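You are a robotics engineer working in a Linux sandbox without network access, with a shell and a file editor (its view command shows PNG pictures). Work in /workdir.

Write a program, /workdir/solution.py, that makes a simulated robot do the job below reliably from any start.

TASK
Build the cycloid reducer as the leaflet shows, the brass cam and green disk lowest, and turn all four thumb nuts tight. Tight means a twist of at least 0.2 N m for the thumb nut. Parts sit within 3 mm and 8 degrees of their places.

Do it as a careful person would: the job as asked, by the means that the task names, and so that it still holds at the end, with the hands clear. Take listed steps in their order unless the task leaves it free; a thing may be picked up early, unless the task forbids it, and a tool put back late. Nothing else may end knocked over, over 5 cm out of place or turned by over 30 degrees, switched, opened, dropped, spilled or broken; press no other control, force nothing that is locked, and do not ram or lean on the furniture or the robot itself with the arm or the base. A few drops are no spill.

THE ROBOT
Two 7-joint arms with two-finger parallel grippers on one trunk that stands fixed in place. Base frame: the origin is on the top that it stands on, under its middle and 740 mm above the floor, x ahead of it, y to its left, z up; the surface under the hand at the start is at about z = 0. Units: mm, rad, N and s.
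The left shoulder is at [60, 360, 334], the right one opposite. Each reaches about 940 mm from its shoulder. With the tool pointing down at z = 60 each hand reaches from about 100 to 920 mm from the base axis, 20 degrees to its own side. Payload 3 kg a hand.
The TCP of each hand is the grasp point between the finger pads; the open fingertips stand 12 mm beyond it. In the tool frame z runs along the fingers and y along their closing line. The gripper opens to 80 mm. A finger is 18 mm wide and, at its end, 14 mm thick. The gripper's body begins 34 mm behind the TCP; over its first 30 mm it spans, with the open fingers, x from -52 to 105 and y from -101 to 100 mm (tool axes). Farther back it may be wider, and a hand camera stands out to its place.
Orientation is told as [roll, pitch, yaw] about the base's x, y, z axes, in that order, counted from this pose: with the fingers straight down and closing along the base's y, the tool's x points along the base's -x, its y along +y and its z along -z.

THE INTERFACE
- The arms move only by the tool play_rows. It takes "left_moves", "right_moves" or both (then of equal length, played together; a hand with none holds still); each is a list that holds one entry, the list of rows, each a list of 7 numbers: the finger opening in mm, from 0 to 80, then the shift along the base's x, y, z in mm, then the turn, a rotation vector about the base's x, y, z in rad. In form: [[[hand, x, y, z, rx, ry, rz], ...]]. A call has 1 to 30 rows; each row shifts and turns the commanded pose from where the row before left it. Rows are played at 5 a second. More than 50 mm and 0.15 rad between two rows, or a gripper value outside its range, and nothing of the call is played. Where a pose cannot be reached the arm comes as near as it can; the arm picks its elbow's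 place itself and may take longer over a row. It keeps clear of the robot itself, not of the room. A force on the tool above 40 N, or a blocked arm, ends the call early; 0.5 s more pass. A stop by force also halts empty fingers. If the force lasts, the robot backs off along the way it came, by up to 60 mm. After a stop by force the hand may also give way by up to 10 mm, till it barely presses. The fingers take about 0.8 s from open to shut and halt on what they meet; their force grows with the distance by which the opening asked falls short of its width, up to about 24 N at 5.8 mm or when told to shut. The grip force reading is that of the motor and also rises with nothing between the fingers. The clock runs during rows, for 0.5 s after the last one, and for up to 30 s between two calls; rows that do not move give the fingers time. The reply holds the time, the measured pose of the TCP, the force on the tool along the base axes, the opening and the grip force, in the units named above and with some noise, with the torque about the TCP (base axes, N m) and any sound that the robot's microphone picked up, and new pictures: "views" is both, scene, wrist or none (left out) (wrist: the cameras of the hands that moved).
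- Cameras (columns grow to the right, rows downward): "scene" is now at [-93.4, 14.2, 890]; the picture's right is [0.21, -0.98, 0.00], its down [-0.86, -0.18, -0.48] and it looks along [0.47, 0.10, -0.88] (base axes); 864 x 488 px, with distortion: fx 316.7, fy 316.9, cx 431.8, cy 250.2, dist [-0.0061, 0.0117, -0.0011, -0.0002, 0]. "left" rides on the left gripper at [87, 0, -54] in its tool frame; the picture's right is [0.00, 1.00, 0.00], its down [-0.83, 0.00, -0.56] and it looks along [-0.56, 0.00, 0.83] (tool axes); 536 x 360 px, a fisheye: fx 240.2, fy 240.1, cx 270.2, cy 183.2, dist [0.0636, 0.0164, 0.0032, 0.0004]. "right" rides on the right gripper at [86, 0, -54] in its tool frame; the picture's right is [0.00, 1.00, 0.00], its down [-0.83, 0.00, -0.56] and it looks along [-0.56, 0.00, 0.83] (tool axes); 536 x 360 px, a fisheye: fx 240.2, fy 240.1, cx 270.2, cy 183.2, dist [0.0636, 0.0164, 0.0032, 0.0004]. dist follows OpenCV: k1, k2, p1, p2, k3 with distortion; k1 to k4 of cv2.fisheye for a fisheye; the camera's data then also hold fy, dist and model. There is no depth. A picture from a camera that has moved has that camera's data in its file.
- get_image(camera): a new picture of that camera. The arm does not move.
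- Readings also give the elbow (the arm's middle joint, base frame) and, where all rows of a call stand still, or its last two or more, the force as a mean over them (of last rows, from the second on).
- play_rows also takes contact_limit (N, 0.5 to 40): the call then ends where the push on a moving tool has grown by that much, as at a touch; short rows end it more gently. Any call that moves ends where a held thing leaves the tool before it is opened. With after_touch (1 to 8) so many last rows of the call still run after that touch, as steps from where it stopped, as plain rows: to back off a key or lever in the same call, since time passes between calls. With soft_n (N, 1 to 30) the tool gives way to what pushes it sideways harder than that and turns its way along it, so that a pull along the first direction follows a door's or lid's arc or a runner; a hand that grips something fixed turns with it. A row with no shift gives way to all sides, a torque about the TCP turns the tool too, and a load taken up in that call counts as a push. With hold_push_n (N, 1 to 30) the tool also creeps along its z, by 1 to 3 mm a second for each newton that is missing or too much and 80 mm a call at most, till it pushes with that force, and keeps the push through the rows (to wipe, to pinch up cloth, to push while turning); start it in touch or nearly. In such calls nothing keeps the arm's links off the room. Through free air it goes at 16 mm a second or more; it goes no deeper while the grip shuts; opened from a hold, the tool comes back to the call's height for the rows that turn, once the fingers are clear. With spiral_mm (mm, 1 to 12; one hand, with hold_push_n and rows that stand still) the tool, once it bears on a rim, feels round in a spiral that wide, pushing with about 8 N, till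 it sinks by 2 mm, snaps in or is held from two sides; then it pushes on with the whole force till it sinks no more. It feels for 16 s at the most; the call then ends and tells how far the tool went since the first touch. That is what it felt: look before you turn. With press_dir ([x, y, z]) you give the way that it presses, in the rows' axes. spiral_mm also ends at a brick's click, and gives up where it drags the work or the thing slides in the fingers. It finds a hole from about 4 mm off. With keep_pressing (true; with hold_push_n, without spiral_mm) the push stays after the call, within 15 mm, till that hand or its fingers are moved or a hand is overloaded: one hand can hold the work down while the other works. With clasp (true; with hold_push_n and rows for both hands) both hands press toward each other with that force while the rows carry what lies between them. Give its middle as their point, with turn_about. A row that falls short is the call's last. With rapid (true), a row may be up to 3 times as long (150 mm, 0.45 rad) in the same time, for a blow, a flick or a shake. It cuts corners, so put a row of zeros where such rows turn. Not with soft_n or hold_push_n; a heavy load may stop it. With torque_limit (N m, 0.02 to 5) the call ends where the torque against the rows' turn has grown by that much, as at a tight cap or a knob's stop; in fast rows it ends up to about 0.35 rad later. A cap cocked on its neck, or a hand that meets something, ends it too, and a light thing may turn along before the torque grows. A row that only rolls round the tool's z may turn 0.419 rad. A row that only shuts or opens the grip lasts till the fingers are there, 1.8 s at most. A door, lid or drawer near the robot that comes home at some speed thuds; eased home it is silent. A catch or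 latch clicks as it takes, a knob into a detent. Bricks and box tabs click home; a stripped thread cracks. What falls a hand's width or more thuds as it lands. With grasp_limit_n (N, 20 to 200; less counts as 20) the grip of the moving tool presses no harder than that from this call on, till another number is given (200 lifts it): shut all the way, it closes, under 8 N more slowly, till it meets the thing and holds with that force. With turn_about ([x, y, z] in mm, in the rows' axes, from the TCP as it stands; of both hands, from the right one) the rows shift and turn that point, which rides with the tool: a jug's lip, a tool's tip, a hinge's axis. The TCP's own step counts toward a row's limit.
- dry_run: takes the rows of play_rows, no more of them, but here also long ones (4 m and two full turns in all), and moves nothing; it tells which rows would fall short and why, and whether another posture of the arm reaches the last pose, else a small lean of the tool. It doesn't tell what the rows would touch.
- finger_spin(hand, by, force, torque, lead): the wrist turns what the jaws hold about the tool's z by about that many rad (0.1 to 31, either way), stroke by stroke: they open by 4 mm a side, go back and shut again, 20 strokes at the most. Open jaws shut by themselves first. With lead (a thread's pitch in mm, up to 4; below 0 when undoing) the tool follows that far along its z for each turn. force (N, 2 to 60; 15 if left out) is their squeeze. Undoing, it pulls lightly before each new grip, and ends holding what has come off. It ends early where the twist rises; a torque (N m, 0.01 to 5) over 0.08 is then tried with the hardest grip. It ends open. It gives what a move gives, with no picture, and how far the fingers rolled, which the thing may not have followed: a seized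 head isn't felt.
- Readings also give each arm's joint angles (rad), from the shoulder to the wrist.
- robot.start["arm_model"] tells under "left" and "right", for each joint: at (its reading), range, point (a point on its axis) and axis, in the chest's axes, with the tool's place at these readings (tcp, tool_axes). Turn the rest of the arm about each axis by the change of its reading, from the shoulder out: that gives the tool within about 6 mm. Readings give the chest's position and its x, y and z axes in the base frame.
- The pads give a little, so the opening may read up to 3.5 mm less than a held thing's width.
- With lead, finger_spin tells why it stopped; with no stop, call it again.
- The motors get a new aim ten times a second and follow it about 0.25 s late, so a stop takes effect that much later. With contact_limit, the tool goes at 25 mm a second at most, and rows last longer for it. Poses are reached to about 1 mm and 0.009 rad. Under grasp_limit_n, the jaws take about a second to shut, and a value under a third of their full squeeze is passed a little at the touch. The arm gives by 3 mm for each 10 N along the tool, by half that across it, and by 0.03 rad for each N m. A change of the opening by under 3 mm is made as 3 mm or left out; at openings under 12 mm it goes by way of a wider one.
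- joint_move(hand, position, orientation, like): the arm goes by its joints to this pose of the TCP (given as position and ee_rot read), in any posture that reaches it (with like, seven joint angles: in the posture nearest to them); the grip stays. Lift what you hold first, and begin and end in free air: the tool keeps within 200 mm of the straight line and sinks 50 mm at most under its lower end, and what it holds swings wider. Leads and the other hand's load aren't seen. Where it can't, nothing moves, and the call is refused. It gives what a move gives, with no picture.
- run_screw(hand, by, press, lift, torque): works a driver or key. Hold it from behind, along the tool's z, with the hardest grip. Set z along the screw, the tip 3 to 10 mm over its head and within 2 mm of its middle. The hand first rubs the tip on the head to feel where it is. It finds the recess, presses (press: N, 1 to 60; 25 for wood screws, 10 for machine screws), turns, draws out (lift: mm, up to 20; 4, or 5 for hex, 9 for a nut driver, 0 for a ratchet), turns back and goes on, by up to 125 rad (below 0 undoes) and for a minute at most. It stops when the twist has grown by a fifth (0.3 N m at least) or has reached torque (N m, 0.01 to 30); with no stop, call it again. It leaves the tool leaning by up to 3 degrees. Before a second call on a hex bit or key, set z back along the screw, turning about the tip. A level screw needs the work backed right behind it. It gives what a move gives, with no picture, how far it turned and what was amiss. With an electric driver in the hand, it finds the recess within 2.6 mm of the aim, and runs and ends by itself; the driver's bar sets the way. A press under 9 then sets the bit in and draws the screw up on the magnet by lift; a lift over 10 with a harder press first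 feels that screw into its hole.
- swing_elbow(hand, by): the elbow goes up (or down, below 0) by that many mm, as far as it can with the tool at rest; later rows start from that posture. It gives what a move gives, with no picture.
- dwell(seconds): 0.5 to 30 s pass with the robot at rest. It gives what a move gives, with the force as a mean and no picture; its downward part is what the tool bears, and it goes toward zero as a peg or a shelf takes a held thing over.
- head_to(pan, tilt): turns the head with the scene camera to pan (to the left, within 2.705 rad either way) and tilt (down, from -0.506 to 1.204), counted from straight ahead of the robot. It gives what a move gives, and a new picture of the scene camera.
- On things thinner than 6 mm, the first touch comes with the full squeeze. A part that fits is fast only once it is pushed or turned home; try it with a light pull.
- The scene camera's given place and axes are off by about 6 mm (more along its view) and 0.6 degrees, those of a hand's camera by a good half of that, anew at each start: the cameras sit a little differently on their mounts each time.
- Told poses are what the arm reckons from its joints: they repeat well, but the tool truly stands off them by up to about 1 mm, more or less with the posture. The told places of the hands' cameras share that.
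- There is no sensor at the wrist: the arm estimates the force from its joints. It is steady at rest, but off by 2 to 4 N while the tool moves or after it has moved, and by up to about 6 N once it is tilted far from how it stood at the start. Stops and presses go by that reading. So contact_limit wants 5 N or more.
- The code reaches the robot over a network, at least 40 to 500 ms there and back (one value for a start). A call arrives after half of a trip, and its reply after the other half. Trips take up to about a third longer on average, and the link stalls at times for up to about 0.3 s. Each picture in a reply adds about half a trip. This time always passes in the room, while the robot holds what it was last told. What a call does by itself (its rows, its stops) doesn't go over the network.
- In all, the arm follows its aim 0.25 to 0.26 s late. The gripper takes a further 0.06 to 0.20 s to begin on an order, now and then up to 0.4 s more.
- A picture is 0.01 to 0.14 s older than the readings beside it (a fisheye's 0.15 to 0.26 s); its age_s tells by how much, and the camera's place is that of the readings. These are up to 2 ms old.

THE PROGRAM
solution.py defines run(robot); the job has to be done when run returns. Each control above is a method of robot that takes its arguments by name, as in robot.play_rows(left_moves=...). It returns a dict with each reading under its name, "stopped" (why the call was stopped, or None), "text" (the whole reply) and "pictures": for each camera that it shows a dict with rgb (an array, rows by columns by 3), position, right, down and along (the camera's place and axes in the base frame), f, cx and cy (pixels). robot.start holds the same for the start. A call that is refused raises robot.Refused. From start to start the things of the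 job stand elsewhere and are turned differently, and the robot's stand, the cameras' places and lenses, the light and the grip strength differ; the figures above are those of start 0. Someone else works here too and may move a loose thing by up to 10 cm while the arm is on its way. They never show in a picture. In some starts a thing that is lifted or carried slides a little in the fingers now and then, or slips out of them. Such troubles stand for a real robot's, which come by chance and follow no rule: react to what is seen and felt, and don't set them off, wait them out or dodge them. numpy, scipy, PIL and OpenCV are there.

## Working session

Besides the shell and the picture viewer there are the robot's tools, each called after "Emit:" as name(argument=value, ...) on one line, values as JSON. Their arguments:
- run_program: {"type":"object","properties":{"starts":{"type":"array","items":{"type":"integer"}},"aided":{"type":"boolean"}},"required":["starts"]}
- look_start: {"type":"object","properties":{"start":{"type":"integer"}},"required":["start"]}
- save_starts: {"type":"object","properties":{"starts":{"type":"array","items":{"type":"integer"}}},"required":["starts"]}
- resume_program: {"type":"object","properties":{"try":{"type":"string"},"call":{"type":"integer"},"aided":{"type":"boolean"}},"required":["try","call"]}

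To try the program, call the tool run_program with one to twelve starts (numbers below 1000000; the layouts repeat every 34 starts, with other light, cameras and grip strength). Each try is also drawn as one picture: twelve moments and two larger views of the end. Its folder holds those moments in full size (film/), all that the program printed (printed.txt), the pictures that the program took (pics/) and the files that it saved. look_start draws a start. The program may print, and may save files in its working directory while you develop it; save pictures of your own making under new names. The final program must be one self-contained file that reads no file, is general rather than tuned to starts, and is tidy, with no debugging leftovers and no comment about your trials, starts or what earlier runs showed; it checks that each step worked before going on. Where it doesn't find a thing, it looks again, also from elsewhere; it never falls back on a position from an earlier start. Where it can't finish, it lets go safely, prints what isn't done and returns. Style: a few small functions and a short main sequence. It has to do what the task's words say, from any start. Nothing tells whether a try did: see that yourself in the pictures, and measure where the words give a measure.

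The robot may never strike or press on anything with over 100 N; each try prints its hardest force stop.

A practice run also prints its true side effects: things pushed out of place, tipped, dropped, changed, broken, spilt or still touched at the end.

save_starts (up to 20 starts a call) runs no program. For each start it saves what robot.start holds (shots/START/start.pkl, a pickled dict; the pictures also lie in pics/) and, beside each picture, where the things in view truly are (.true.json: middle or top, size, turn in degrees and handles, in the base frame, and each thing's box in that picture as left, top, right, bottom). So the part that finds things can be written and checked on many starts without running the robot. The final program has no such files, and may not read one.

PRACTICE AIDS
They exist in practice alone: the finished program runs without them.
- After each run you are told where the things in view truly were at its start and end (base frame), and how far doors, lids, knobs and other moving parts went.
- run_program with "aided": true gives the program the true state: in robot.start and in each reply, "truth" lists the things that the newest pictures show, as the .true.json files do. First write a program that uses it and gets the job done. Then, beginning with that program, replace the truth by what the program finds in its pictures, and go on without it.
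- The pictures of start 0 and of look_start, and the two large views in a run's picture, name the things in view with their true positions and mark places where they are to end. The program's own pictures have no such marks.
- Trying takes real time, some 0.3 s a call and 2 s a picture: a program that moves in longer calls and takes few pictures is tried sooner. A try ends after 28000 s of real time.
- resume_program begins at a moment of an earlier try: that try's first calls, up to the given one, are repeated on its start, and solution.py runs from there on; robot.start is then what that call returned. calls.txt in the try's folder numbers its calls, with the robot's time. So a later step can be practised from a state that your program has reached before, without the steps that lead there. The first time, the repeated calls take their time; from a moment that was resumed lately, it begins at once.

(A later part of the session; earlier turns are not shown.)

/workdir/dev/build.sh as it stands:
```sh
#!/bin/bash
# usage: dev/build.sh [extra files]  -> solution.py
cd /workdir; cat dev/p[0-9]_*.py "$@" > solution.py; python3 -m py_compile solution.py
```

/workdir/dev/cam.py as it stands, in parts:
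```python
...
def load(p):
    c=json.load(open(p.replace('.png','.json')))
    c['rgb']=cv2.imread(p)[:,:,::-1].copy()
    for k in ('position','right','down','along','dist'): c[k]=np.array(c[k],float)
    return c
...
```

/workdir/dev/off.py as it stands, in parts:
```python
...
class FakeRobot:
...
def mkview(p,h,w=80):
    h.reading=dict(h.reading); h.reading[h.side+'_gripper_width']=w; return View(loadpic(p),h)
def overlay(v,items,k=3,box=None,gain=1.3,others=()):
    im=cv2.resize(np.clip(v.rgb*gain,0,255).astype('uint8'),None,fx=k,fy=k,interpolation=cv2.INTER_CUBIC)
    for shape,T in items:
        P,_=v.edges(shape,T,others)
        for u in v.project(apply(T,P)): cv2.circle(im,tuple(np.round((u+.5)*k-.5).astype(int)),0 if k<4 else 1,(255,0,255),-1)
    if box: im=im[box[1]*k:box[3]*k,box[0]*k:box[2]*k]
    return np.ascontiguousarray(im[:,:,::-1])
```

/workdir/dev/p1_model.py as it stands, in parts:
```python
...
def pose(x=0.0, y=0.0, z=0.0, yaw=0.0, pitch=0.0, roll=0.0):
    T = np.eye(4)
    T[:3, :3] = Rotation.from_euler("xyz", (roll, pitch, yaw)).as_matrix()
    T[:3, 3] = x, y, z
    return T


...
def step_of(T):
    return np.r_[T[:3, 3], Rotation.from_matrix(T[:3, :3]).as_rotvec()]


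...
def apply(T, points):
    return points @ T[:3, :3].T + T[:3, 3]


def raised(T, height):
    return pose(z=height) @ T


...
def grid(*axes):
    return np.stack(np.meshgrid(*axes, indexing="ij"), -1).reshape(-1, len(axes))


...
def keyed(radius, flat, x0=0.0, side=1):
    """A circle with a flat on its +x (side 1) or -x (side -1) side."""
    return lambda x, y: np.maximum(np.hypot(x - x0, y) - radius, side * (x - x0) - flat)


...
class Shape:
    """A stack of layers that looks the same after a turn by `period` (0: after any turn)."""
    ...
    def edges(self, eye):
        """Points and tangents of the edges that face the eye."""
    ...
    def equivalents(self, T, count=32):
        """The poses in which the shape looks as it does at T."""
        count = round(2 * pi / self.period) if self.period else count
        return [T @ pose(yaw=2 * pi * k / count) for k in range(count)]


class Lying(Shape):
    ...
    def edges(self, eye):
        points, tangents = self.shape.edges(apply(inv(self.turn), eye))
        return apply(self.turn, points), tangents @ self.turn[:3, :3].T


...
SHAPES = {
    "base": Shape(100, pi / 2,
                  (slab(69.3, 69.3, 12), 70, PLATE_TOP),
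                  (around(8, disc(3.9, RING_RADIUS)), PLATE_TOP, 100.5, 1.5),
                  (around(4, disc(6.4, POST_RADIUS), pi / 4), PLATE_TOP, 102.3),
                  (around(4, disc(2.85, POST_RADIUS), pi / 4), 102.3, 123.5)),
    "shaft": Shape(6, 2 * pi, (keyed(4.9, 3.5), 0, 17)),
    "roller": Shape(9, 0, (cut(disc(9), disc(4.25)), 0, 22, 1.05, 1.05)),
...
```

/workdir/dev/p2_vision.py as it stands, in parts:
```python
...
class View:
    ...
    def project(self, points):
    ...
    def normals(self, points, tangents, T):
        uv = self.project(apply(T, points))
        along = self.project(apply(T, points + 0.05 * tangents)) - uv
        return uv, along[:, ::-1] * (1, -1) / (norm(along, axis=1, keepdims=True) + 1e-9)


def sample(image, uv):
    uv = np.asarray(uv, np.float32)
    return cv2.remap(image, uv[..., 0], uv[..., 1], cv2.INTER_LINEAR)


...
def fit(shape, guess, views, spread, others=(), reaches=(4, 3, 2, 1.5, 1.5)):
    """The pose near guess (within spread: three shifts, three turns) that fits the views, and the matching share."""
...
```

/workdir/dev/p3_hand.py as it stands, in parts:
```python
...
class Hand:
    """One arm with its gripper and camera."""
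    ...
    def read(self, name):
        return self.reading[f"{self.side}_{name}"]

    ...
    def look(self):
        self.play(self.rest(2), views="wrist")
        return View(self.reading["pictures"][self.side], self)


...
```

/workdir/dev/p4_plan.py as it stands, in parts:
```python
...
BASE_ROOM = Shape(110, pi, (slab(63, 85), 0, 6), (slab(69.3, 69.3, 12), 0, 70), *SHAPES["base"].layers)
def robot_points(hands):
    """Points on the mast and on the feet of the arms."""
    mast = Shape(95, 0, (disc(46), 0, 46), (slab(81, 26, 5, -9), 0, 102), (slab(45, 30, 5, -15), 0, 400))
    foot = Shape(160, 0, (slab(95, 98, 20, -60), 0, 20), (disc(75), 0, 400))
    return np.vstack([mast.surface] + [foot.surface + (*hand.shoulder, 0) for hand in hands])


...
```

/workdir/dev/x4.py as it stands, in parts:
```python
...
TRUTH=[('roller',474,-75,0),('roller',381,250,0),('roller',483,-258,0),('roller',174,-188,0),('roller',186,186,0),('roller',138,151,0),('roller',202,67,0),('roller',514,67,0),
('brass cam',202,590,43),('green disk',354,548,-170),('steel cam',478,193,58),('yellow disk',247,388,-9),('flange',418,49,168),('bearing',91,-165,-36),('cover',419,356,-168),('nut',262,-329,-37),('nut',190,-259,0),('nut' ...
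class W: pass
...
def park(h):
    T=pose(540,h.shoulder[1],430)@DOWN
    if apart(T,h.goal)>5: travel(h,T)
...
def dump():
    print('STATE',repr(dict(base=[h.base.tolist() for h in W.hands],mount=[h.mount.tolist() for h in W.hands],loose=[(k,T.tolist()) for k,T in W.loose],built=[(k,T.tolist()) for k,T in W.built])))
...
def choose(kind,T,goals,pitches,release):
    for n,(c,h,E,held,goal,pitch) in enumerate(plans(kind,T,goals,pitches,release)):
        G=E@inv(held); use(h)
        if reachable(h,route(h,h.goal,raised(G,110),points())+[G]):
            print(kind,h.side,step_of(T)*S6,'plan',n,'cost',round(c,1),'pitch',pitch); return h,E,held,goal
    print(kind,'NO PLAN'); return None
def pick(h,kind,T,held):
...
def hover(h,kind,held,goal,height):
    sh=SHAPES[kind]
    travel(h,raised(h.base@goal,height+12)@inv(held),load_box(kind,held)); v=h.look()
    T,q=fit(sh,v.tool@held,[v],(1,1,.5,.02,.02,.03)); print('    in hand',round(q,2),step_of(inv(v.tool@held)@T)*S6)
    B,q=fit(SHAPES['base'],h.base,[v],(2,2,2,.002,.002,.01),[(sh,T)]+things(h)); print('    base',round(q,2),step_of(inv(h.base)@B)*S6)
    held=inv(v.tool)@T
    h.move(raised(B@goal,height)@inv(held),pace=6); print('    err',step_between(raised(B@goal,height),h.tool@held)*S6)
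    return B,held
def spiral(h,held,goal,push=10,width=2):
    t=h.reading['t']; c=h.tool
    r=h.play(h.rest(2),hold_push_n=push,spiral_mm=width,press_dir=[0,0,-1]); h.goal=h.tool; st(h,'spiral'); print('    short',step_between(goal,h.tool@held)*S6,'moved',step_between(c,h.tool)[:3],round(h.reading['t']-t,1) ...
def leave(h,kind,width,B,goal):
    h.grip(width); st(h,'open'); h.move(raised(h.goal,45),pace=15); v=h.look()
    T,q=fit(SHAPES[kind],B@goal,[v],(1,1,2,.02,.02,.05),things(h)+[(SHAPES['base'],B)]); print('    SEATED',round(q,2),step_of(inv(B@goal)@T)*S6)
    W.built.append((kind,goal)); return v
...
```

```bash
cd /workdir; cat dev/p4_plan.py dev/x4.py dev/x4m.py dev/off.py
```

```text
# ---------------------------------------------------------------- keeping clear

BASE_ROOM = Shape(110, pi, (slab(63, 85), 0, 6), (slab(69.3, 69.3, 12), 0, 70), *SHAPES["base"].layers)


def robot_points(hands):
    """Points on the mast and on the feet of the arms."""
    mast = Shape(95, 0, (disc(46), 0, 46), (slab(81, 26, 5, -9), 0, 102), (slab(45, 30, 5, -15), 0, 400))
    foot = Shape(160, 0, (slab(95, 98, 20, -60), 0, 20), (disc(75), 0, 400))
    return np.vstack([mast.surface] + [foot.surface + (*hand.shoulder, 0) for hand in hands])


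def clearance(tool, width, points, load=None):
    """The least distance of the hand, with the box of its load, from the points and (but for the fingers) the table."""
    boxes = hand_boxes(width) if load is None else np.vstack([hand_boxes(width), [load]])
    lowest = (boxes[4:] * tool[2, :3]).min(1).sum(1).min() + tool[2, 3]
    local = apply(inv(tool), points[norm(points - tool[:3, 3], axis=1) < 320])
    local = local[(abs(local[:, :2]) < 135).all(1)][:, None]
    beyond = np.maximum(boxes[:, 0] - local, local - boxes[:, 1])
    return (norm(np.maximum(beyond, 0), axis=2) + np.minimum(beyond.max(2), 0)).min(initial=min(lowest, 20))


def polar(hand, tool):
    """A tool pose as radius, bearing and height about the arm's foot, the wrist's twist and the lean."""
    x, y = tool[:2, 3] - hand.shoulder
    facing = pose(yaw=-np.arctan2(y, x)) @ tool @ DOWN
    axis = np.cross((0, 0, 1), facing[:3, 2])
    lean = axis / np.sinc(np.arccos(min(facing[2, 2], 1)) / pi)
    twist = wrap(yaw_of(inv(motion(np.r_[0, 0, 0, lean])) @ facing) - hand.easy_twist)
    return np.r_[np.hypot(x, y), np.arctan2(y, x), tool[2, 3], twist, lean[:2]]


def from_polar(hand, radius, bearing, z, twist, lean_x=0.0, lean_y=0.0):
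    return (pose(*hand.shoulder, yaw=bearing) @ motion(np.array([radius, 0, z, lean_x, lean_y, 0]))
            @ pose(yaw=twist + hand.easy_twist) @ DOWN)


def stretch(hand, tool):
    """How far the wrist is from the shoulder."""
    radius, _, z, _, lean_x, lean_y = polar(hand, tool)
    return norm((radius + 207 * sin(lean_y) - 88 * cos(lean_y), 207 * sin(lean_x),
                 z + 207 * cos(lean_x) * cos(lean_y) + 88 * sin(lean_y) - 334))


def strain(hand, tool, width, points):
    """How awkward a pose is for the hand: infinite where it has no room or the arm can't take it."""
    reach, twist = stretch(hand, tool), abs(polar(hand, tool)[3])
    if not 215 < reach < 705 or twist > 2.6:
        return np.inf
    room = clearance(tool, width, points)
    return max(0, 7 - room) + max(0, 300 - reach, reach - 620) / 20 + twist / 2 if room > 1.5 else np.inf


def route(hand, start, goal, points, load=None):
    """Poses that lead up, round the arm's foot as low as the points allow, and down to the goal."""
    ends = polar(hand, start), polar(hand, goal)
    for height in (150, 190, 240, 300, 360):
        tops = [np.r_[max(p[0], 335 - 260 * sin(max(p[5], 0))), p[1], max(p[2], height), p[3:]] for p in ends]
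        count = int(np.max(abs(tops[1] - tops[0]) / (45, 45 / max(p[0] for p in ends), 45, 0.13, 0.13, 0.13))) + 2
        way = [from_polar(hand, *p) for p in np.linspace(*tops, count)]
        if all(clearance(T, 80, points, load) > 12 for T in way[1:-1]):
            break
    return way + [goal]


def reachable(hand, poses):
    """Asks the robot whether the arm could follow these poses."""
    poses = [hand.goal, *poses[::-1][::1 + len(poses) // 28][::-1]]
    rows = [[hand.aim, *step_between(A, B).tolist()] for A, B in zip(poses, poses[1:])]
    return "fall short" not in hand.robot.dry_run(**{f"{hand.side}_moves": [rows]})["text"]


# ---------------------------------------------------------------- choosing a grasp

Grip = namedtuple("Grip", "sites depth width opening")  # sites: where the jaws close, in the part's frame


def round_grip(kind, depth, width):
    period = SHAPES[kind].period
    return Grip([pose(yaw=yaw) for yaw in np.arange(0, period or 0.1, 0.2)], depth, width, width + 13)


def wall_grip(valley):
    """One finger in a disk's bore, the other in a valley of its rim."""
    return Grip([pose(yaw=valley) @ pose(28.6, yaw=yaw) for yaw in (pi / 2, -pi / 2)], 4, 32.8, 42)


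GRIPS = {
    "roller": round_grip("roller", 14, 18), "lying roller": Grip([pose(3), pose(3, yaw=pi)], 16.5, 18, 31),
    "brass cam": round_grip("brass cam", 6.5, 30), "steel cam": round_grip("steel cam", 6.5, 30),
    "green disk": wall_grip(0), "yellow disk": wall_grip(LOBE / 2),
    "flange": round_grip("flange", 18, 40), "bearing": round_grip("bearing", 9, 52),
    "cover": Grip([pose(51), pose(51, yaw=pi)], 6.5, 17, 26), "nut": round_grip("nut", 9.5, 26),
}


def hold(kind, site, pitch):
    """The part's pose in the tool frame when the hand takes it at the site, leaning by pitch about its closing line."""
    turned, depth = pose(pitch=pitch) @ DOWN, GRIPS[kind].depth
    pad = apply(turned, grid(np.linspace(-9, 9, 19), [0], np.linspace(-5, 12, 18)))
    lowest = pad[:, 2].min()
    middle = pad[pad[:, 2] < lowest + depth, 0].mean()
    return inv(site @ pose(-middle, 0, SHAPES[kind].height - depth - lowest) @ turned)

np.set_printoptions(precision=2,suppress=True,linewidth=170)
S6=(1,1,1,57.3,57.3,57.3)
def st(h,msg=''):
    print('   ',msg,'pos',h.read('position'),'rot',h.read('ee_rot'),'F',h.read('contact_force'),'w',h.width,(h.reading['stopped'] or '')[18:90])
def P(x,y,yaw=0): return pose(x,y,0,np.radians(yaw))
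TRUTH=[('roller',474,-75,0),('roller',381,250,0),('roller',483,-258,0),('roller',174,-188,0),('roller',186,186,0),('roller',138,151,0),('roller',202,67,0),('roller',514,67,0),
('brass cam',202,590,43),('green disk',354,548,-170),('steel cam',478,193,58),('yellow disk',247,388,-9),('flange',418,49,168),('bearing',91,-165,-36),('cover',419,356,-168),('nut',262,-329,-37),('nut',190,-259,0),('nut',49,62,0),('nut',404,-70,0)]
class W: pass
def setup(robot):
    W.hands=[Hand(robot,'left'),Hand(robot,'right')]
    W.loose=[(k,P(x,y,a)) for k,x,y,a in TRUTH]; W.built=[]
    u,v=grid(np.linspace(0,1,60),np.linspace(0,1,40)).T
    W.fixed=np.vstack([np.c_[533+22*u+162*v,268-418*u,257*v],robot_points(W.hands),apply(pose(310,150),BASE_ROOM.surface)])
    return W.hands
def points(skip=None):
    return np.vstack([W.fixed]+[apply(T,SHAPES[k].surface) for k,T in W.loose if T is not skip]+[apply(pose(310,150)@T,SHAPES[k].surface) for k,T in W.built])
def travel(h,T,load=None):
    r=h.move(*route(h,h.goal,T,points(),load),pace=49); e=step_between(T,h.tool)
    if r or norm(e[:3])>3: print('TRAVEL',e,r,h.reading['text'][-500:])
    else: h.goal=pose(*(0.25*e[:3]))@h.goal
def park(h):
    T=pose(540,h.shoulder[1],430)@DOWN
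    if apart(T,h.goal)>5: travel(h,T)
def use(h):
    for o in W.hands:
        if o is not h: park(o)
def calib():
    for h,yaws in zip(W.hands,((0,-.8,-1.6,-2.4),(0,.8,1.6,2.4))):
        use(h); views=[]
        for yaw,pitch in zip(yaws,(.15,0,.1,0)):
            travel(h,viewpoint(h,np.array([310,150,85.]),165,yaw,pitch)); views.append(h.look())
        h.base=calibrate(h,views,pose(313,147,0,0.02))
def dump():
    print('STATE',repr(dict(base=[h.base.tolist() for h in W.hands],mount=[h.mount.tolist() for h in W.hands],loose=[(k,T.tolist()) for k,T in W.loose],built=[(k,T.tolist()) for k,T in W.built])))
def plans(kind,T,goals,pitches,release):
    pts=points(T); g=GRIPS[kind]; out=[]
    for h in W.hands:
        for site in g.sites:
            for pitch in pitches:
                held=hold(kind,site,pitch)
                picks=[(strain(h,E@inv(held),g.opening,pts),E) for E in SHAPES[kind].equivalents(T)]
                picks=[p for p in picks if p[0]<np.inf]
                if not picks: continue
                c,goal=min(((strain(h,h.base@Q@inv(held),release,pts),Q) for Q in goals),key=lambda t:t[0])
                if c<np.inf: out+=[(a+c+6*abs(pitch),h,E,held,goal,pitch) for a,E in picks]
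    return sorted(out,key=lambda t:t[0])
def choose(kind,T,goals,pitches,release):
    for n,(c,h,E,held,goal,pitch) in enumerate(plans(kind,T,goals,pitches,release)):
        G=E@inv(held); use(h)
        if reachable(h,route(h,h.goal,raised(G,110),points())+[G]):
            print(kind,h.side,step_of(T)*S6,'plan',n,'cost',round(c,1),'pitch',pitch); return h,E,held,goal
    print(kind,'NO PLAN'); return None
def pick(h,kind,T,held):
    sh=SHAPES[kind]; g=GRIPS[kind]; h.aim=g.opening; T0=T
    LEVEL=(5,5,1.5,.003,.003,.1 if sh.period else .001)
    travel(h,raised(T@inv(held),110)); v1=h.look()
    T=best_pose(sh,nearby(T,4,1,0.15 if sh.period else 0,0.05),[v1]); T,q=fit(sh,T,[v1],LEVEL)
    h.move(raised(T@inv(held),40)); v2=h.look()
    T,q=fit(sh,T,[v1,v2],LEVEL); q2=fit(sh,T,[v2],np.full(6,1e-4),reaches=(2,))[1]; print('    found',round(q,2),round(q2,2),step_of(inv(T0)@T)*S6)
    if q2<.4: raise Failed('moved')
    h.move(T@inv(held),pace=12,contact_limit=10); st(h,'down')
    v3=h.look()
    T3,q=fit(sh,T,[v1,v2,v3],LEVEL); print('    3 views',round(q,2),step_of(inv(T)@T3)*S6)
    got=inv(h.tool)@T3
    h.grip(0); st(h,'shut')
    h.move(raised(h.goal,30),pace=12); st(h,'lifted'); v=h.look()
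    T4,q=fit(sh,v.tool@got,[v],(1,1,.5,.02,.02,.03)); print('    in hand',round(q,2),'vs plan',step_of(inv(v.tool@held)@T4)*S6,'vs seen',step_of(inv(v.tool@got)@T4)*S6)
    h.move(raised(h.goal,80))
    W.loose=[(k,X) for k,X in W.loose if apart(X,T0)>1]
    return inv(v.tool)@T4
def load_box(kind,held):
    p=apply(held,SHAPES[kind].surface); return np.array([p.min(0),p.max(0)])
def things(h): return [(SHAPES[k],h.base@p) for k,p in W.built]
def hover(h,kind,held,goal,height):
    sh=SHAPES[kind]
    travel(h,raised(h.base@goal,height+12)@inv(held),load_box(kind,held)); v=h.look()
    T,q=fit(sh,v.tool@held,[v],(1,1,.5,.02,.02,.03)); print('    in hand',round(q,2),step_of(inv(v.tool@held)@T)*S6)
    B,q=fit(SHAPES['base'],h.base,[v],(2,2,2,.002,.002,.01),[(sh,T)]+things(h)); print('    base',round(q,2),step_of(inv(h.base)@B)*S6)
    held=inv(v.tool)@T
    h.move(raised(B@goal,height)@inv(held),pace=6); print('    err',step_between(raised(B@goal,height),h.tool@held)*S6)
    return B,held
def spiral(h,held,goal,push=10,width=2):
    t=h.reading['t']; c=h.tool
    r=h.play(h.rest(2),hold_push_n=push,spiral_mm=width,press_dir=[0,0,-1]); h.goal=h.tool; st(h,'spiral'); print('    short',step_between(goal,h.tool@held)*S6,'moved',step_between(c,h.tool)[:3],round(h.reading['t']-t,1),'s')
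def leave(h,kind,width,B,goal):
    h.grip(width); st(h,'open'); h.move(raised(h.goal,45),pace=15); v=h.look()
    T,q=fit(SHAPES[kind],B@goal,[v],(1,1,2,.02,.02,.05),things(h)+[(SHAPES['base'],B)]); print('    SEATED',round(q,2),step_of(inv(B@goal)@T)*S6)
    W.built.append((kind,goal)); return v
def rollers():
    pins=list(range(8))
    for k,T in [p for p in W.loose if p[0]=='roller']:
        goals=[pose(yaw=k*pi/4)@pose(56,0,78,j*pi/4) for k in pins for j in range(8)]
        h,E,held,goal=choose('roller',T,goals,(0,.25,-.25,.5,-.45),25)
        pins.remove(round(np.arctan2(goal[1,3],goal[0,3])/(pi/4))%8)
        held=pick(h,'roller',E,held); B,held=hover(h,'roller',held,goal,25); spiral(h,held,B@goal); leave(h,'roller',25,B,goal)
def run(robot):
    L,R=setup(robot); calib(); rollers()
    for h in (R,L):
        use(h)
    for yaw in (0,-1.5):
        travel(L,viewpoint(L,np.array([310,150,95.]),115,yaw,.45)); L.look()
    park(L); dump()
# offline helpers: exec the library, rebuild Views from saved runs
import pickle,sys,glob,json,time
exec(''.join(open(f).read() for f in sorted(glob.glob('/workdir/dev/p[0-9]_*.py'))))
np.set_printoptions(precision=2,suppress=True,linewidth=170)
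def loadpic(p):
    c=json.load(open(p.replace('.png','.json'))); c['rgb']=cv2.imread(p)[:,:,::-1].copy(); return c
class FakeRobot:
    def __init__(s,n): s.start=pickle.load(open(f'/workdir/shots/{n}/start.pkl','rb'))
def mkview(p,h,w=80):
    h.reading=dict(h.reading); h.reading[h.side+'_gripper_width']=w; return View(loadpic(p),h)
def overlay(v,items,k=3,box=None,gain=1.3,others=()):
    im=cv2.resize(np.clip(v.rgb*gain,0,255).astype('uint8'),None,fx=k,fy=k,interpolation=cv2.INTER_CUBIC)
    for shape,T in items:
        P,_=v.edges(shape,T,others)
        for u in v.project(apply(T,P)): cv2.circle(im,tuple(np.round((u+.5)*k-.5).astype(int)),0 if k<4 else 1,(255,0,255),-1)
    if box: im=im[box[1]*k:box[3]*k,box[0]*k:box[2]*k]
    return np.ascontiguousarray(im[:,:,::-1])
```

```bash
cd /workdir; ls runs/017_start0; ls runs/017_start0/pics | tail -5; tail -n 5 runs/017_start0/calls.txt | cut -c1-200; grep -v STATE runs/017_start0/printed.txt | tail -n 16 | cut -c1-220; ls shots/0 shots/0/pics start0 start0/pics
```

```text
calls.txt
film
film.png
pics
printed.txt
solution.py
203_right.png
207_left.json
207_left.png
209_left.json
209_left.png
171 341.5 s play_rows
172 342.5 s play_rows
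173 345.9 s play_rows
174 346.9 s play_rows
175 351.8 s play_rows
    open pos [270.2, 110.6, 98.7] rot [-0.004, -0.246, 0.794] F [-0.1, 0.5, 1.5] w 25.2 
    SEATED 0.77 [-0.07  0.54  0.35 -0.04 -0.12  0.11]
roller right [514.  67.   0.   0.   0.   0.] plan 0 cost 4.2 pitch 0
    found 0.8 0.87 [ 0.38  0.02 -0.98  0.05  0.01 -0.  ]
    down pos [514.3, 67.0, 19.2] rot [0.002, -0.005, 0.002] F [-0.6, 0.0, -0.1] w 30.9 
    3 views 0.84 [-0.07 -0.1   0.05  0.04  0.01 -0.  ]
    shut pos [514.2, 67.1, 19.0] rot [0.002, -0.005, 0.002] F [-0.7, 0.0, -0.3] w 17.3 
    lifted pos [514.6, 67.7, 49.7] rot [0.0, 0.002, 0.002] F [0.2, 1.0, -1.5] w 17.3 
    in hand 0.95 vs plan [ 0.33 -0.14 -0.08 -0.11  0.82 -0.12] vs seen [ 0.32  0.08 -0.05 -0.09  0.51 -0.  ]
    in hand 0.89 [ 0.    0.01 -0.01  0.03  0.08 -0.  ]
    base 0.8 [-0.5   0.4  -0.18  0.02 -0.02  0.06]
    err [-0.49 -0.14  0.    0.12  0.03 -0.13]
    spiral pos [270.0, 189.9, 96.8] rot [0.007, -0.016, -0.778] F [0.4, 0.1, 0.4] w 17.3 right hand): it sank and bears again, or is held from two sides; the com
    short [ 0.7  -0.31 -0.69  0.2  -0.21 -0.01] moved [  1.1  -0.2 -25.7] 3.6 s
    open pos [270.0, 189.9, 96.8] rot [0.007, -0.016, -0.778] F [0.2, 0.5, -0.6] w 25.2 
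    SEATED 0.86 [-0.31  0.24  0.48  0.13 -0.16 -0.36]
shots/0:
pics
start.pkl

shots/0/pics:
000_left.json
000_left.png
000_left.true.json
000_right.json
000_right.png
000_right.true.json
000_scene.json
000_scene.png
000_scene.true.json

start0:
pics

start0/pics:
000_left.json
000_left.png
000_right.json
000_right.png
000_scene.json
000_scene.png
```

View /workdir/start0/pics/000_scene.png

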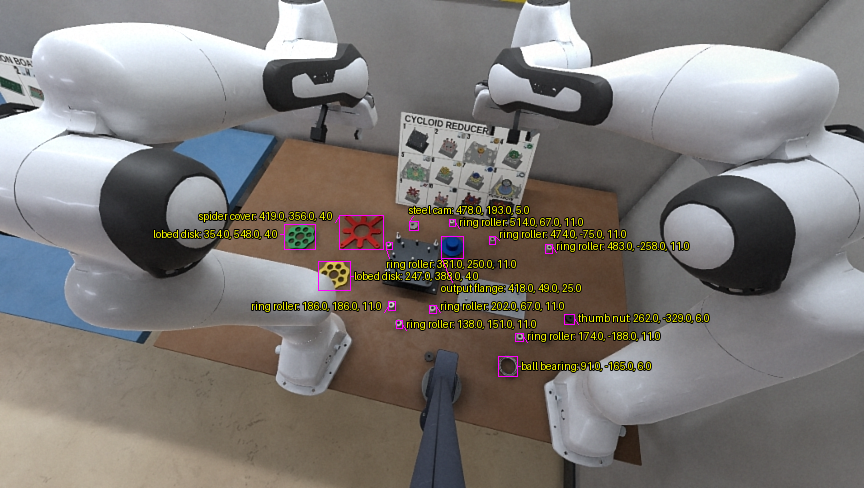

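```bash
cd /workdir; python3 -c "
import cv2,numpy as np
a=[cv2.resize(cv2.imread(f'runs/017_start0/pics/{n}_left.png'),None,fx=1.8,fy=1.8,interpolation=cv2.INTER_CUBIC) for n in (207,209)]
cv2.imwrite('pics/a.png',np.hstack(a))"
```

```text
(no output)
```

View /workdir/pics/a.png

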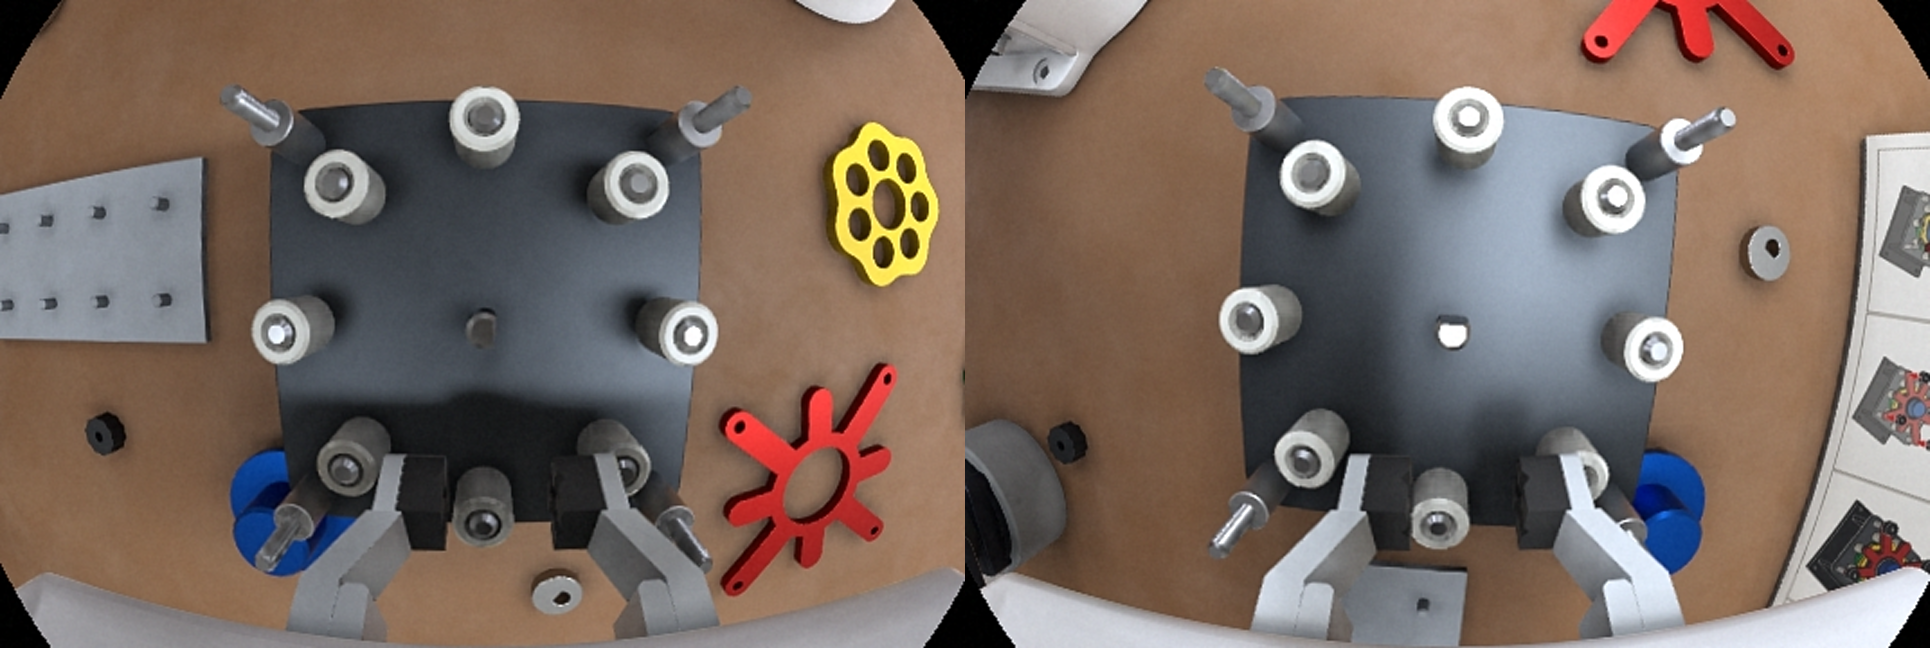

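```bash
cd /workdir; cat > dev/t_shaft.py <<'E'
exec(open('/workdir/dev/off.py').read())
S=eval([l for l in open('runs/017_start0/printed.txt') if l.startswith('STATE')][0][6:])
h=Hand(FakeRobot(0),'left'); h.mount=np.array(S['mount'][0]); B=np.array(S['base'][0])
vs=[mkview(f'runs/017_start0/pics/{n}_left.png',h,25) for n in (207,209)]
oth=[(SHAPES['roller'],B@np.array(T)) for k,T in S['built']]
ims=[]
for v in vs:
    Bv,q=fit(SHAPES['base'],B,[v],(2,2,2,.002,.002,.01),oth)
    T=Bv@pose(0,0,78,pi/2)
    T2,q2=fit(SHAPES['shaft'],T,[v],(.1,.1,1,.001,.001,.3)); print(q,q2,step_of(inv(T)@T2)*(1,1,1,57,57,57))
    u=v.project(T[:3,3]+(0,0,12)).astype(int); box=(u[0]-25,u[1]-25,u[0]+25,u[1]+25)
    ims+=[overlay(v,[],9,box),overlay(v,[(SHAPES['shaft'],T2)],9,box)]
cv2.imwrite('pics/a.png',np.hstack(ims))
E
python3 dev/t_shaft.py; cat shots/0/pics/000_scene.true.json | head -c 1500
```

```text
0.8365472910927456 0.7627118644067796 [ 0.02  0.03 -0.38 -0.   -0.   -3.12]
0.8188405797101449 0.7419354838709677 [ 0.01 -0.01 -0.24  0.    0.    1.78]
{"time_s": 0.0, "things": [{"name": "ring roller", "centre": [474.0, -75.0, 11.0], "size": [18.0, 18.0, 22.0], "yaw": -143.0, "tilt": 0, "foot_top_z": [0.0, 22.0], "box": [489, 236, 495, 244]}, {"name": "ring roller", "centre": [381.0, 250.0, 11.0], "size": [18.0, 18.0, 22.0], "yaw": 65.0, "tilt": 0, "foot_top_z": [0.0, 22.0], "box": [386, 242, 392, 249]}, {"name": "ring roller", "centre": [483.0, -258.0, 11.0], "size": [18.0, 18.0, 22.0], "yaw": 158.0, "tilt": 0, "foot_top_z": [0.0, 22.0], "box": [545, 244, 552, 253]}, {"name": "ring roller", "centre": [174.0, -188.0, 11.0], "size": [18.0, 18.0, 22.0], "yaw": 86.0, "tilt": 0, "foot_top_z": [0.0, 22.0], "box": [515, 333, 523, 341]}, {"name": "ring roller", "centre": [186.0, 186.0, 11.0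], "size": [18.0, 18.0, 22.0], "yaw": -83.0, "tilt": 0, "foot_top_z": [0.0, 22.0], "box": [388, 301, 395, 310]}, {"name": "ring roller", "centre": [138.0, 151.0, 11.0], "size": [18.0, 18.0, 22.0], "yaw": 52.0, "tilt": 0, "foot_top_z": [0.0, 22.0], "box": [396, 320, 402, 328]}, {"name": "ring roller", "centre": [202.0, 67.0, 11.0], "size": [18.0, 18.0, 22.0], "yaw": -37.0, "tilt": 0, "foot_top_z": [0.0, 22.0], "box": [429, 305, 436, 313]}, {"name": "ring roller", "centre": [514.0, 67.0, 11.0], "size": [18.0, 18.0, 22.0], "yaw": 7.0, "tilt": 0, "foot_top_z": [0.0, 22.0], "box": [449, 219, 455, 226]}, {"name": "brass cam", "centre": [202.0, 590.0, 5.0], "size": [30.0, 30.0, 9.0], "yaw": 43.0, "tilt": 0, "foot_top_z": [0.0, 9.0]}, {"name": "lobed di
```

View /workdir/pics/a.png

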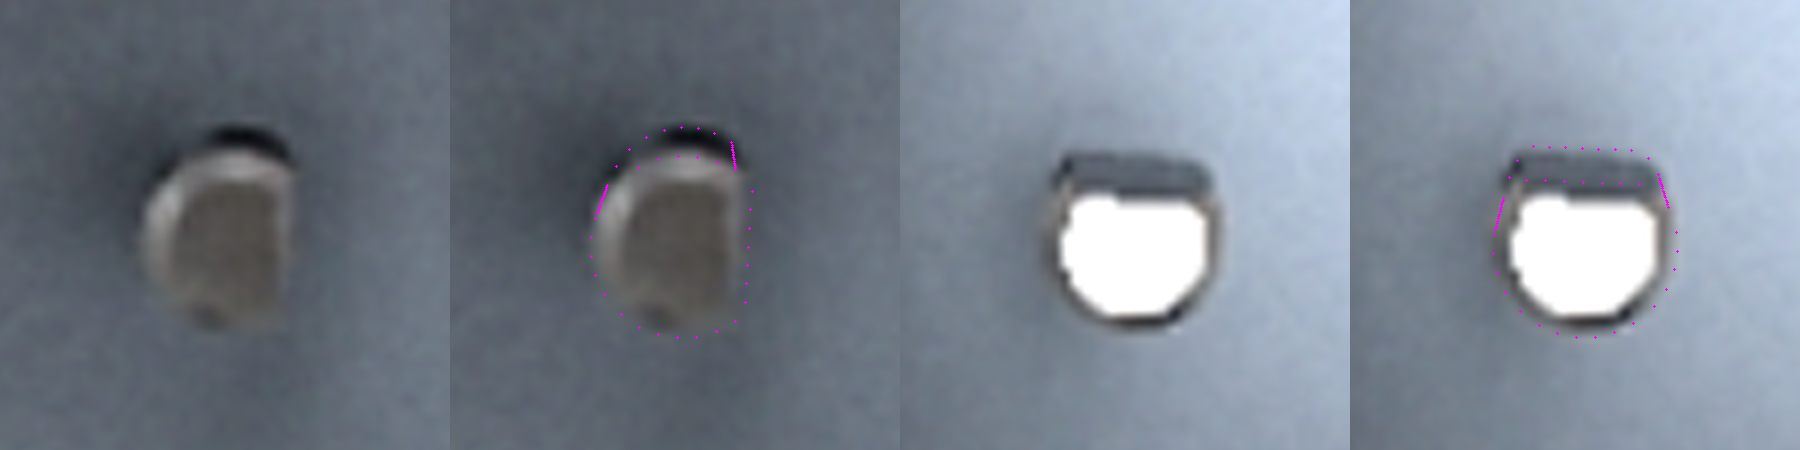

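```bash
cd /workdir; cat >> dev/off.py <<'E'
def state(run):
    return eval([l for l in open(glob.glob(f'/workdir/runs/{run}*/printed.txt')[0]) if l.startswith('STATE')][-1][6:])
def strength(v,shape,T,others=()):
    P,t=v.edges(shape,T,others)
    uv,n=v.normals(P,t,T)
    c=norm(sample(v.tones,(uv+.6*n)[None])-sample(v.tones,(uv-.6*n)[None]),axis=-1)[0]
    return np.sqrt(c).mean()
def tune(make,x0,steps,cases,rounds=4):
    # cases: (view,T,spread,others); coordinate search on shape parameters, refitting poses
    x=np.array(x0,float); steps=np.array(steps,float); Ts=[c[1] for c in cases]
    f=lambda x:np.mean([strength(c[0],sh,T,c[3]) for sh in [make(*x)] for c,T in zip(cases,Ts)])
    for r in range(rounds):
        Ts=[fit(make(*x),T,[c[0]],c[2],c[3],reaches=(2,1.5,1.5))[0] for c,T in zip(cases,Ts)]
        for i in range(len(x)):
            ds=np.linspace(-2,2,7)*steps[i]; vals=[f(x+np.eye(len(x))[i]*d) for d in ds]
            x[i]+=ds[np.argmax(vals)]
        steps*=.6; print(x,round(max(vals),3))
    return x,Ts
def zoom(v,shape,T,half,k,others=(),dots=True,gain=1.3):
    u=v.project(apply(T,np.array([0,0,shape.height/2]))).astype(int); u=np.clip(u,half,np.array(v.rgb.shape[1::-1])-half)
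    return overlay(v,[(shape,T)] if dots else [],k,(u[0]-half,u[1]-half,u[0]+half,u[1]+half),gain,others)
E
cat > dev/t_shaft.py <<'E'
exec(open('/workdir/dev/off.py').read())
S=state('017')
h=Hand(FakeRobot(0),'left'); h.mount=np.array(S['mount'][0]); B=np.array(S['base'][0])
vs=[mkview(f'runs/017_start0/pics/{n}_left.png',h,25) for n in (207,209)]
oth=[(SHAPES['roller'],B@np.array(T)) for k,T in S['built']]
cases=[(v,fit(SHAPES['base'],B,[v],(2,2,2,.002,.002,.01),oth)[0]@pose(0,0,78,pi/2),(.15,.15,.01,.001,.001,.3),()) for v in vs]
mk=lambda r,f,h,c:Shape(6,2*pi,(keyed(r,f),0,h,c))
x,Ts=tune(mk,(4.8,3.1,17,1),(.2,.2,.7,.2),cases)
for c,T in zip(cases,Ts): print(step_of(inv(c[1])@T)*(1,1,1,57,57,57))
cv2.imwrite('pics/a.png',np.hstack([zoom(c[0],mk(*x),T,25,9,dots=d) for c,T in zip(cases,Ts) for d in (0,1)]))
E
python3 dev/t_shaft.py
```

```text
Traceback (most recent call last):
  File "/workdir/dev/t_shaft.py", line 8, in <module>
    x,Ts=tune(mk,(4.8,3.1,17,1),(.2,.2,.7,.2),cases)
         ~~~~^^^^^^^^^^^^^^^^^^^^^^^^^^^^^^^^^^^^^^^
  File "<string>", line 30, in tune
  File "<string>", line 350, in fit
  File "<string>", line 304, in edges
  File "<string>", line 161, in edges
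TypeError: can't multiply sequence by non-int of type 'numpy.bool'
```

View /workdir/pics/a.png

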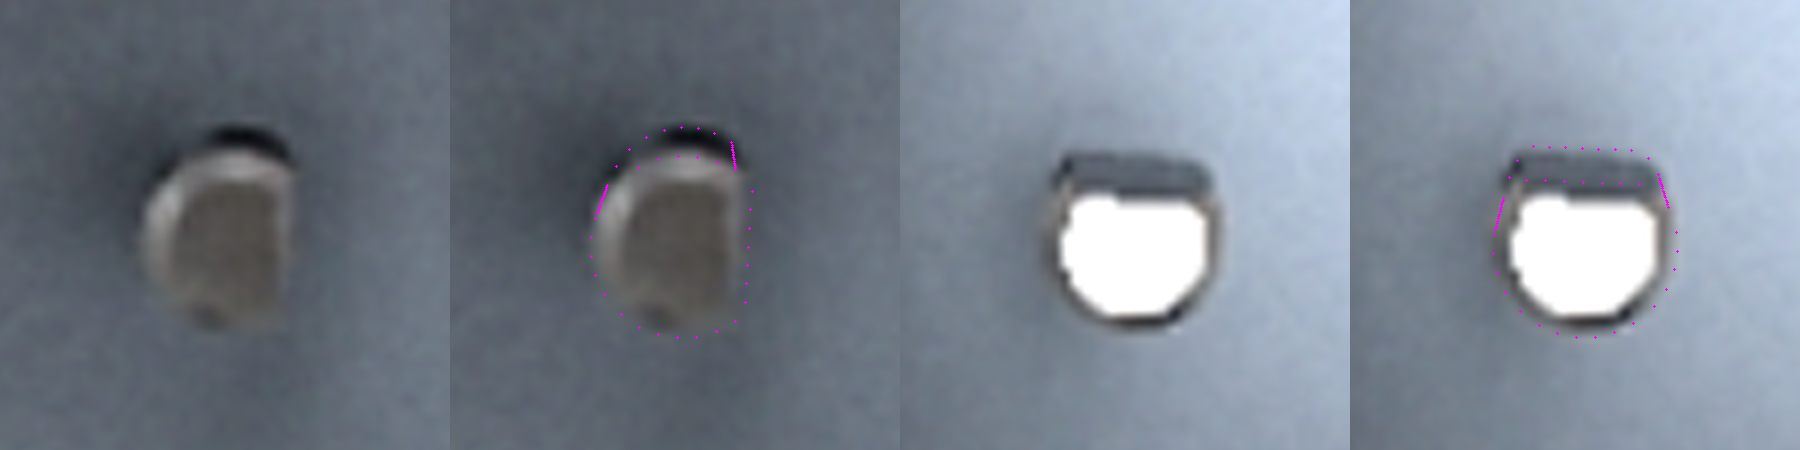

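```bash
cd /workdir; sed -i 's/make(\*x)/make(*map(float,x))/g' dev/off.py; sed -i 's/mk(\*x)/mk(*map(float,x))/g' dev/t_shaft.py; python3 dev/t_shaft.py
```

```text
[ 4.93  3.23 16.07  1.13] 1.438
[ 4.93  3.23 16.35  1.13] 1.443
[ 4.98  3.23 16.35  1.23] 1.457
[ 4.98  3.2  16.45  1.2 ] 1.449
[ 0.07  0.03 -0.    0.    0.   -8.32]
[ 0.08  0.05 -0.   -0.    0.01 -7.04]
```

View /workdir/pics/a.png

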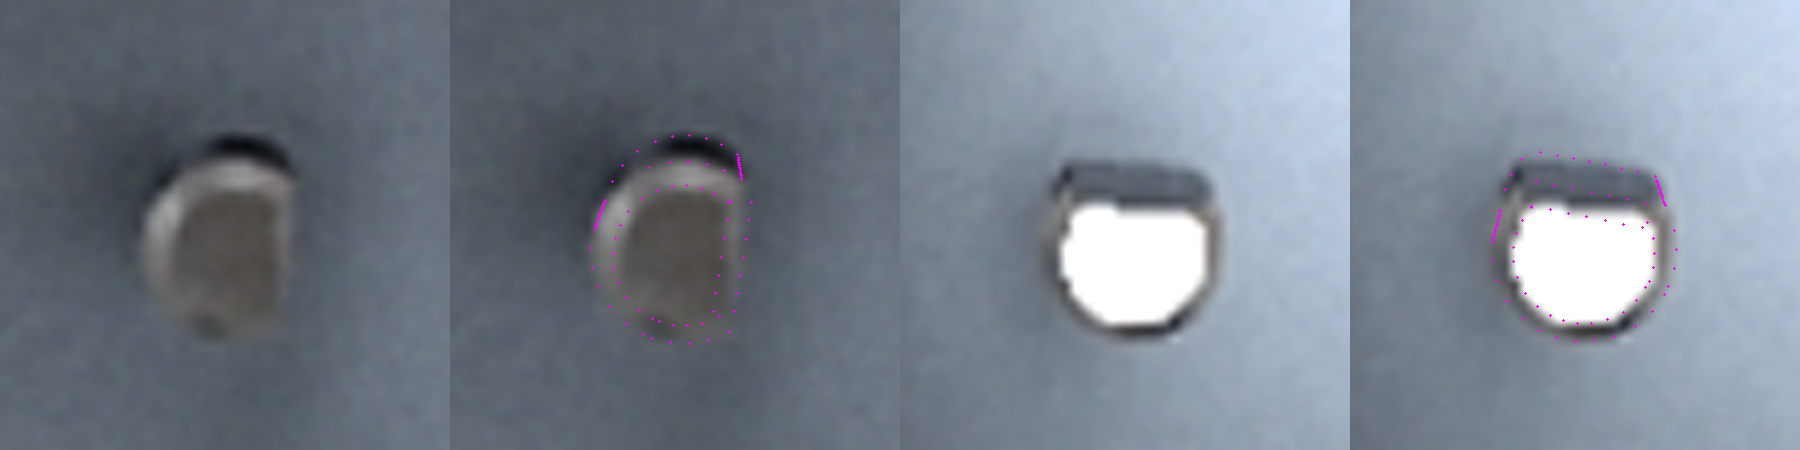

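```bash
cd /workdir; cat > dev/mkres.py <<'E'
# usage: mkres.py RUN -> dev/res.py with the state needed to resume
exec(open('/workdir/dev/off.py').read())
S=state(sys.argv[1]); n=int(glob.glob(f'/workdir/runs/{sys.argv[1]}*')[0].split('start')[-1].split('_')[0])
hs=[Hand(FakeRobot(n),s) for s in ('left','right')]
S.update(told=[h.told_mount.tolist() for h in hs],shoulder=[h.shoulder.tolist() for h in hs],easy=[float(h.easy_twist) for h in hs])
open('/workdir/dev/res.py','w').write('\nS='+repr(S)+'\n')
E
cat > dev/x5.py <<'E'
def restore(robot):
    W.hands=[]
    for i,side in enumerate(('left','right')):
        h=Hand.__new__(Hand); h.robot,h.side,h.reading=robot,side,robot.start
        h.told_mount,h.mount,h.shoulder,h.easy_twist,h.base=np.array(S['told'][i]),np.array(S['mount'][i]),np.array(S['shoulder'][i]),S['easy'][i],np.array(S['base'][i])
        h.goal=h.tool; h.aim=max(0,min(80,h.width)); W.hands.append(h)
    W.loose=[(k,np.array(T)) for k,T in S['loose']]; W.built=[(k,np.array(T)) for k,T in S['built']]
    u,v=grid(np.linspace(0,1,60),np.linspace(0,1,40)).T
    W.fixed=np.vstack([np.c_[533+22*u+162*v,268-418*u,257*v],robot_points(W.hands),apply(pose(310,150),BASE_ROOM.surface)])
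    return W.hands
def truth(h,name):
    for t in h.reading.get('truth',[]):
        if name in t['name']: print('    TRUTH',t['name'],t['centre'],t['yaw'],t['tilt'],t.get('foot_top_z'))
def first(kind): return [T for k,T in W.loose if k==kind][0]
def seat(kind,psi):
    phi=psi+pi
    return {'brass cam':pose(0,0,78,phi)@pose(3),'steel cam':pose(0,0,87,psi)@pose(3),
      'green disk':pose(3*cos(phi),3*sin(phi),78,-phi/7),'yellow disk':pose(3*cos(psi),3*sin(psi),87,-phi/7),
      'flange':pose(0,0,79,-phi/7),'bearing':pose(0,0,101),'cover':pose(0,0,102.3)}[kind]
def mount(kind,psi,above,release,lift=0,push=10,wide=2):
    goals=SHAPES[kind].equivalents(raised(seat(kind,psi),lift))
    h,E,held,goal=choose(kind,first(kind),goals,(0,),release); goal=raised(goal,-lift)
    held=pick(h,kind,E,held); B,held=hover(h,kind,held,goal,above); h.look(); spiral(h,held,B@goal,push,wide); h.look(); leave(h,kind,release,B,goal); truth(h,kind.split()[-1])
    return h
E
cat > dev/x5m.py <<'E'
def run(robot):
    L,R=restore(robot); psi=pi/2
    h=mount('brass cam',psi,20,40)
    h=mount('green disk',psi,25,38,12.5)
    park(h); dump()
E
sed -i 's/"shaft": Shape(6, 2 \* pi, (keyed(4.9, 3.5), 0, 17))/"shaft": Shape(6, 2 * pi, (keyed(4.95, 3.1), 0, 16.5, 1.1))/' dev/p1_model.py
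python3 dev/mkres.py 017; dev/build.sh dev/x4.py dev/res.py dev/x5.py dev/x5m.py
```

```text
(no output)
```

Emit:
resume_program(try="017_start0", call=175, aided=true)

```text
start 0: the program crashed; ended at 352 s after 0 calls; force stops 0; side effects: none; picture: runs/018_start0/film.png
truly, at the start (base frame, mm): ring roller middle [474.0, -75.0, 11.0], turned -143.0 degrees; ring roller middle [381.0, 250.0, 11.0], turned 65.0 degrees; ring roller middle [483.0, -258.0, 11.0], turned 158.0 degrees; ring roller middle [174.0, -188.0, 11.0], turned 86.0 degrees; ring roller middle [186.0, 186.0, 11.0], turned -83.0 degrees; ring roller middle [138.0, 151.0, 11.0], turned 52.0 degrees; ring roller middle [202.0, 67.0, 11.0], turned -37.0 degrees; ring roller middle [514.0, 67.0, 11.0], turned 7.0 degrees; brass cam middle [202.0, 590.0, 5.0], turned 43.0 degrees; lobed disk middle [354.0, 548.0, 4.0], turned -170.0 degrees; steel cam middle [478.0, 193.0, 5.0], turned 58.0 degrees; lobed disk middle [247.0, 388.0, 4.0], turned -9.0 degrees; output flange middle [418.0, 49.0, 25.0], turned 168.0 degrees; ball bearing middle [91.0, -165.0, 6.0], turned -36.0 degrees; spider cover middle [419.0, 356.0, 4.0], turned -168.0 degrees; thumb nut middle [262.0, -329.0, 6.0], turned -37.0 degrees
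truly, at the end (base frame, mm): ring roller middle [310.0, 94.0, 89.0], turned -132.0 degrees; ring roller middle [366.0, 150.0, 89.0], turned -2.0 degrees; ring roller middle [310.0, 206.0, 89.0], turned -167.0 degrees; ring roller middle [349.0, 111.0, 89.0], turned 164.0 degrees; ring roller middle [254.0, 150.0, 89.0], turned -93.0 degrees; ring roller middle [350.0, 189.0, 89.0], turned 62.0 degrees; ring roller middle [270.0, 111.0, 89.0], turned -59.0 degrees; ring roller middle [270.0, 190.0, 89.0], turned -37.0 degrees; brass cam middle [202.0, 590.0, 5.0], turned 43.0 degrees; lobed disk middle [354.0, 548.0, 4.0], turned -170.0 degrees; steel cam middle [478.0, 193.0, 5.0], turned 58.0 degrees; lobed disk middle [247.0, 388.0, 4.0], turned -9.0 degrees; output flange middle [418.0, 49.0, 25.0], turned 168.0 degrees; ball bearing middle [91.0, -165.0, 6.0], turned -36.0 degrees; spider cover middle [419.0, 356.0, 4.0], turned -168.0 degrees; thumb nut middle [262.0, -329.0, 6.0], turned -37.0 degrees
brass cam NO PLAN
Traceback (most recent call last):
  File "solution.py", line 731, in run
    h=mount('brass cam',psi,20,40)
  File "solution.py", line 726, in mount
    h,E,held,goal=choose(kind,first(kind),goals,(0,),release); goal=raised(goal,-lift)
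    ^^^^^^^^^^^^^
TypeError: cannot unpack non-iterable NoneType object
```

```bash
cd /workdir; sed -i "s/h,E,held,goal=choose(kind,first(kind),goals,(0,),release)/h,E,held,goal=choose(kind,first(kind),goals,(0,) if 'disk' in kind or kind in ('nut','cover') else (0,.25,-.25,.5),release)/" dev/x5.py; dev/build.sh dev/x4.py dev/res.py dev/x5.py dev/x5m.py; python3 -c "
import pickle
s=pickle.load(open('shots/0/start.pkl','rb'))
print(s['arm_model']['left'])"
```

```text
{'at': [-0.02618, -0.36826, 0.00122, 2.40821, -0.00035, 1.10026, -0.02513], 'range': [[-2.86234, 2.86234], [-1.72788, 1.72788], [-2.86234, 2.86234], [0.10472, 3.03687], [-2.86234, 2.86234], [-0.57596, 3.12414], [-3.64774, 2.07694]], 'point': [[60.0, 360.0, 0.0], [60.0, 360.0, 0.0], [-53.7, 357.0, 294.9], [23.3, 358.9, 324.6], [402.9, 368.5, 224.5], [402.9, 368.5, 224.5], [491.0, 370.8, 117.6]], 'axis': [[0.0, 0.0, -1.0], [-0.0262, 0.9997, 0.0], [0.3598, 0.0094, -0.933], [-0.0251, 0.9997, 0.0004], [-0.8916, -0.0226, 0.4522], [-0.025, 0.9997, 0.0007], [-0.0012, -0.0007, 1.0]], 'slides': [False, False, False, False, False, False, False], 'tcp': [491.1, 370.9, 17.6], 'tool_axes': [[-1.0, 0.0002, -0.0012], [0.0002, 1.0, 0.0007], [0.0012, 0.0007, -1.0]]}
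```

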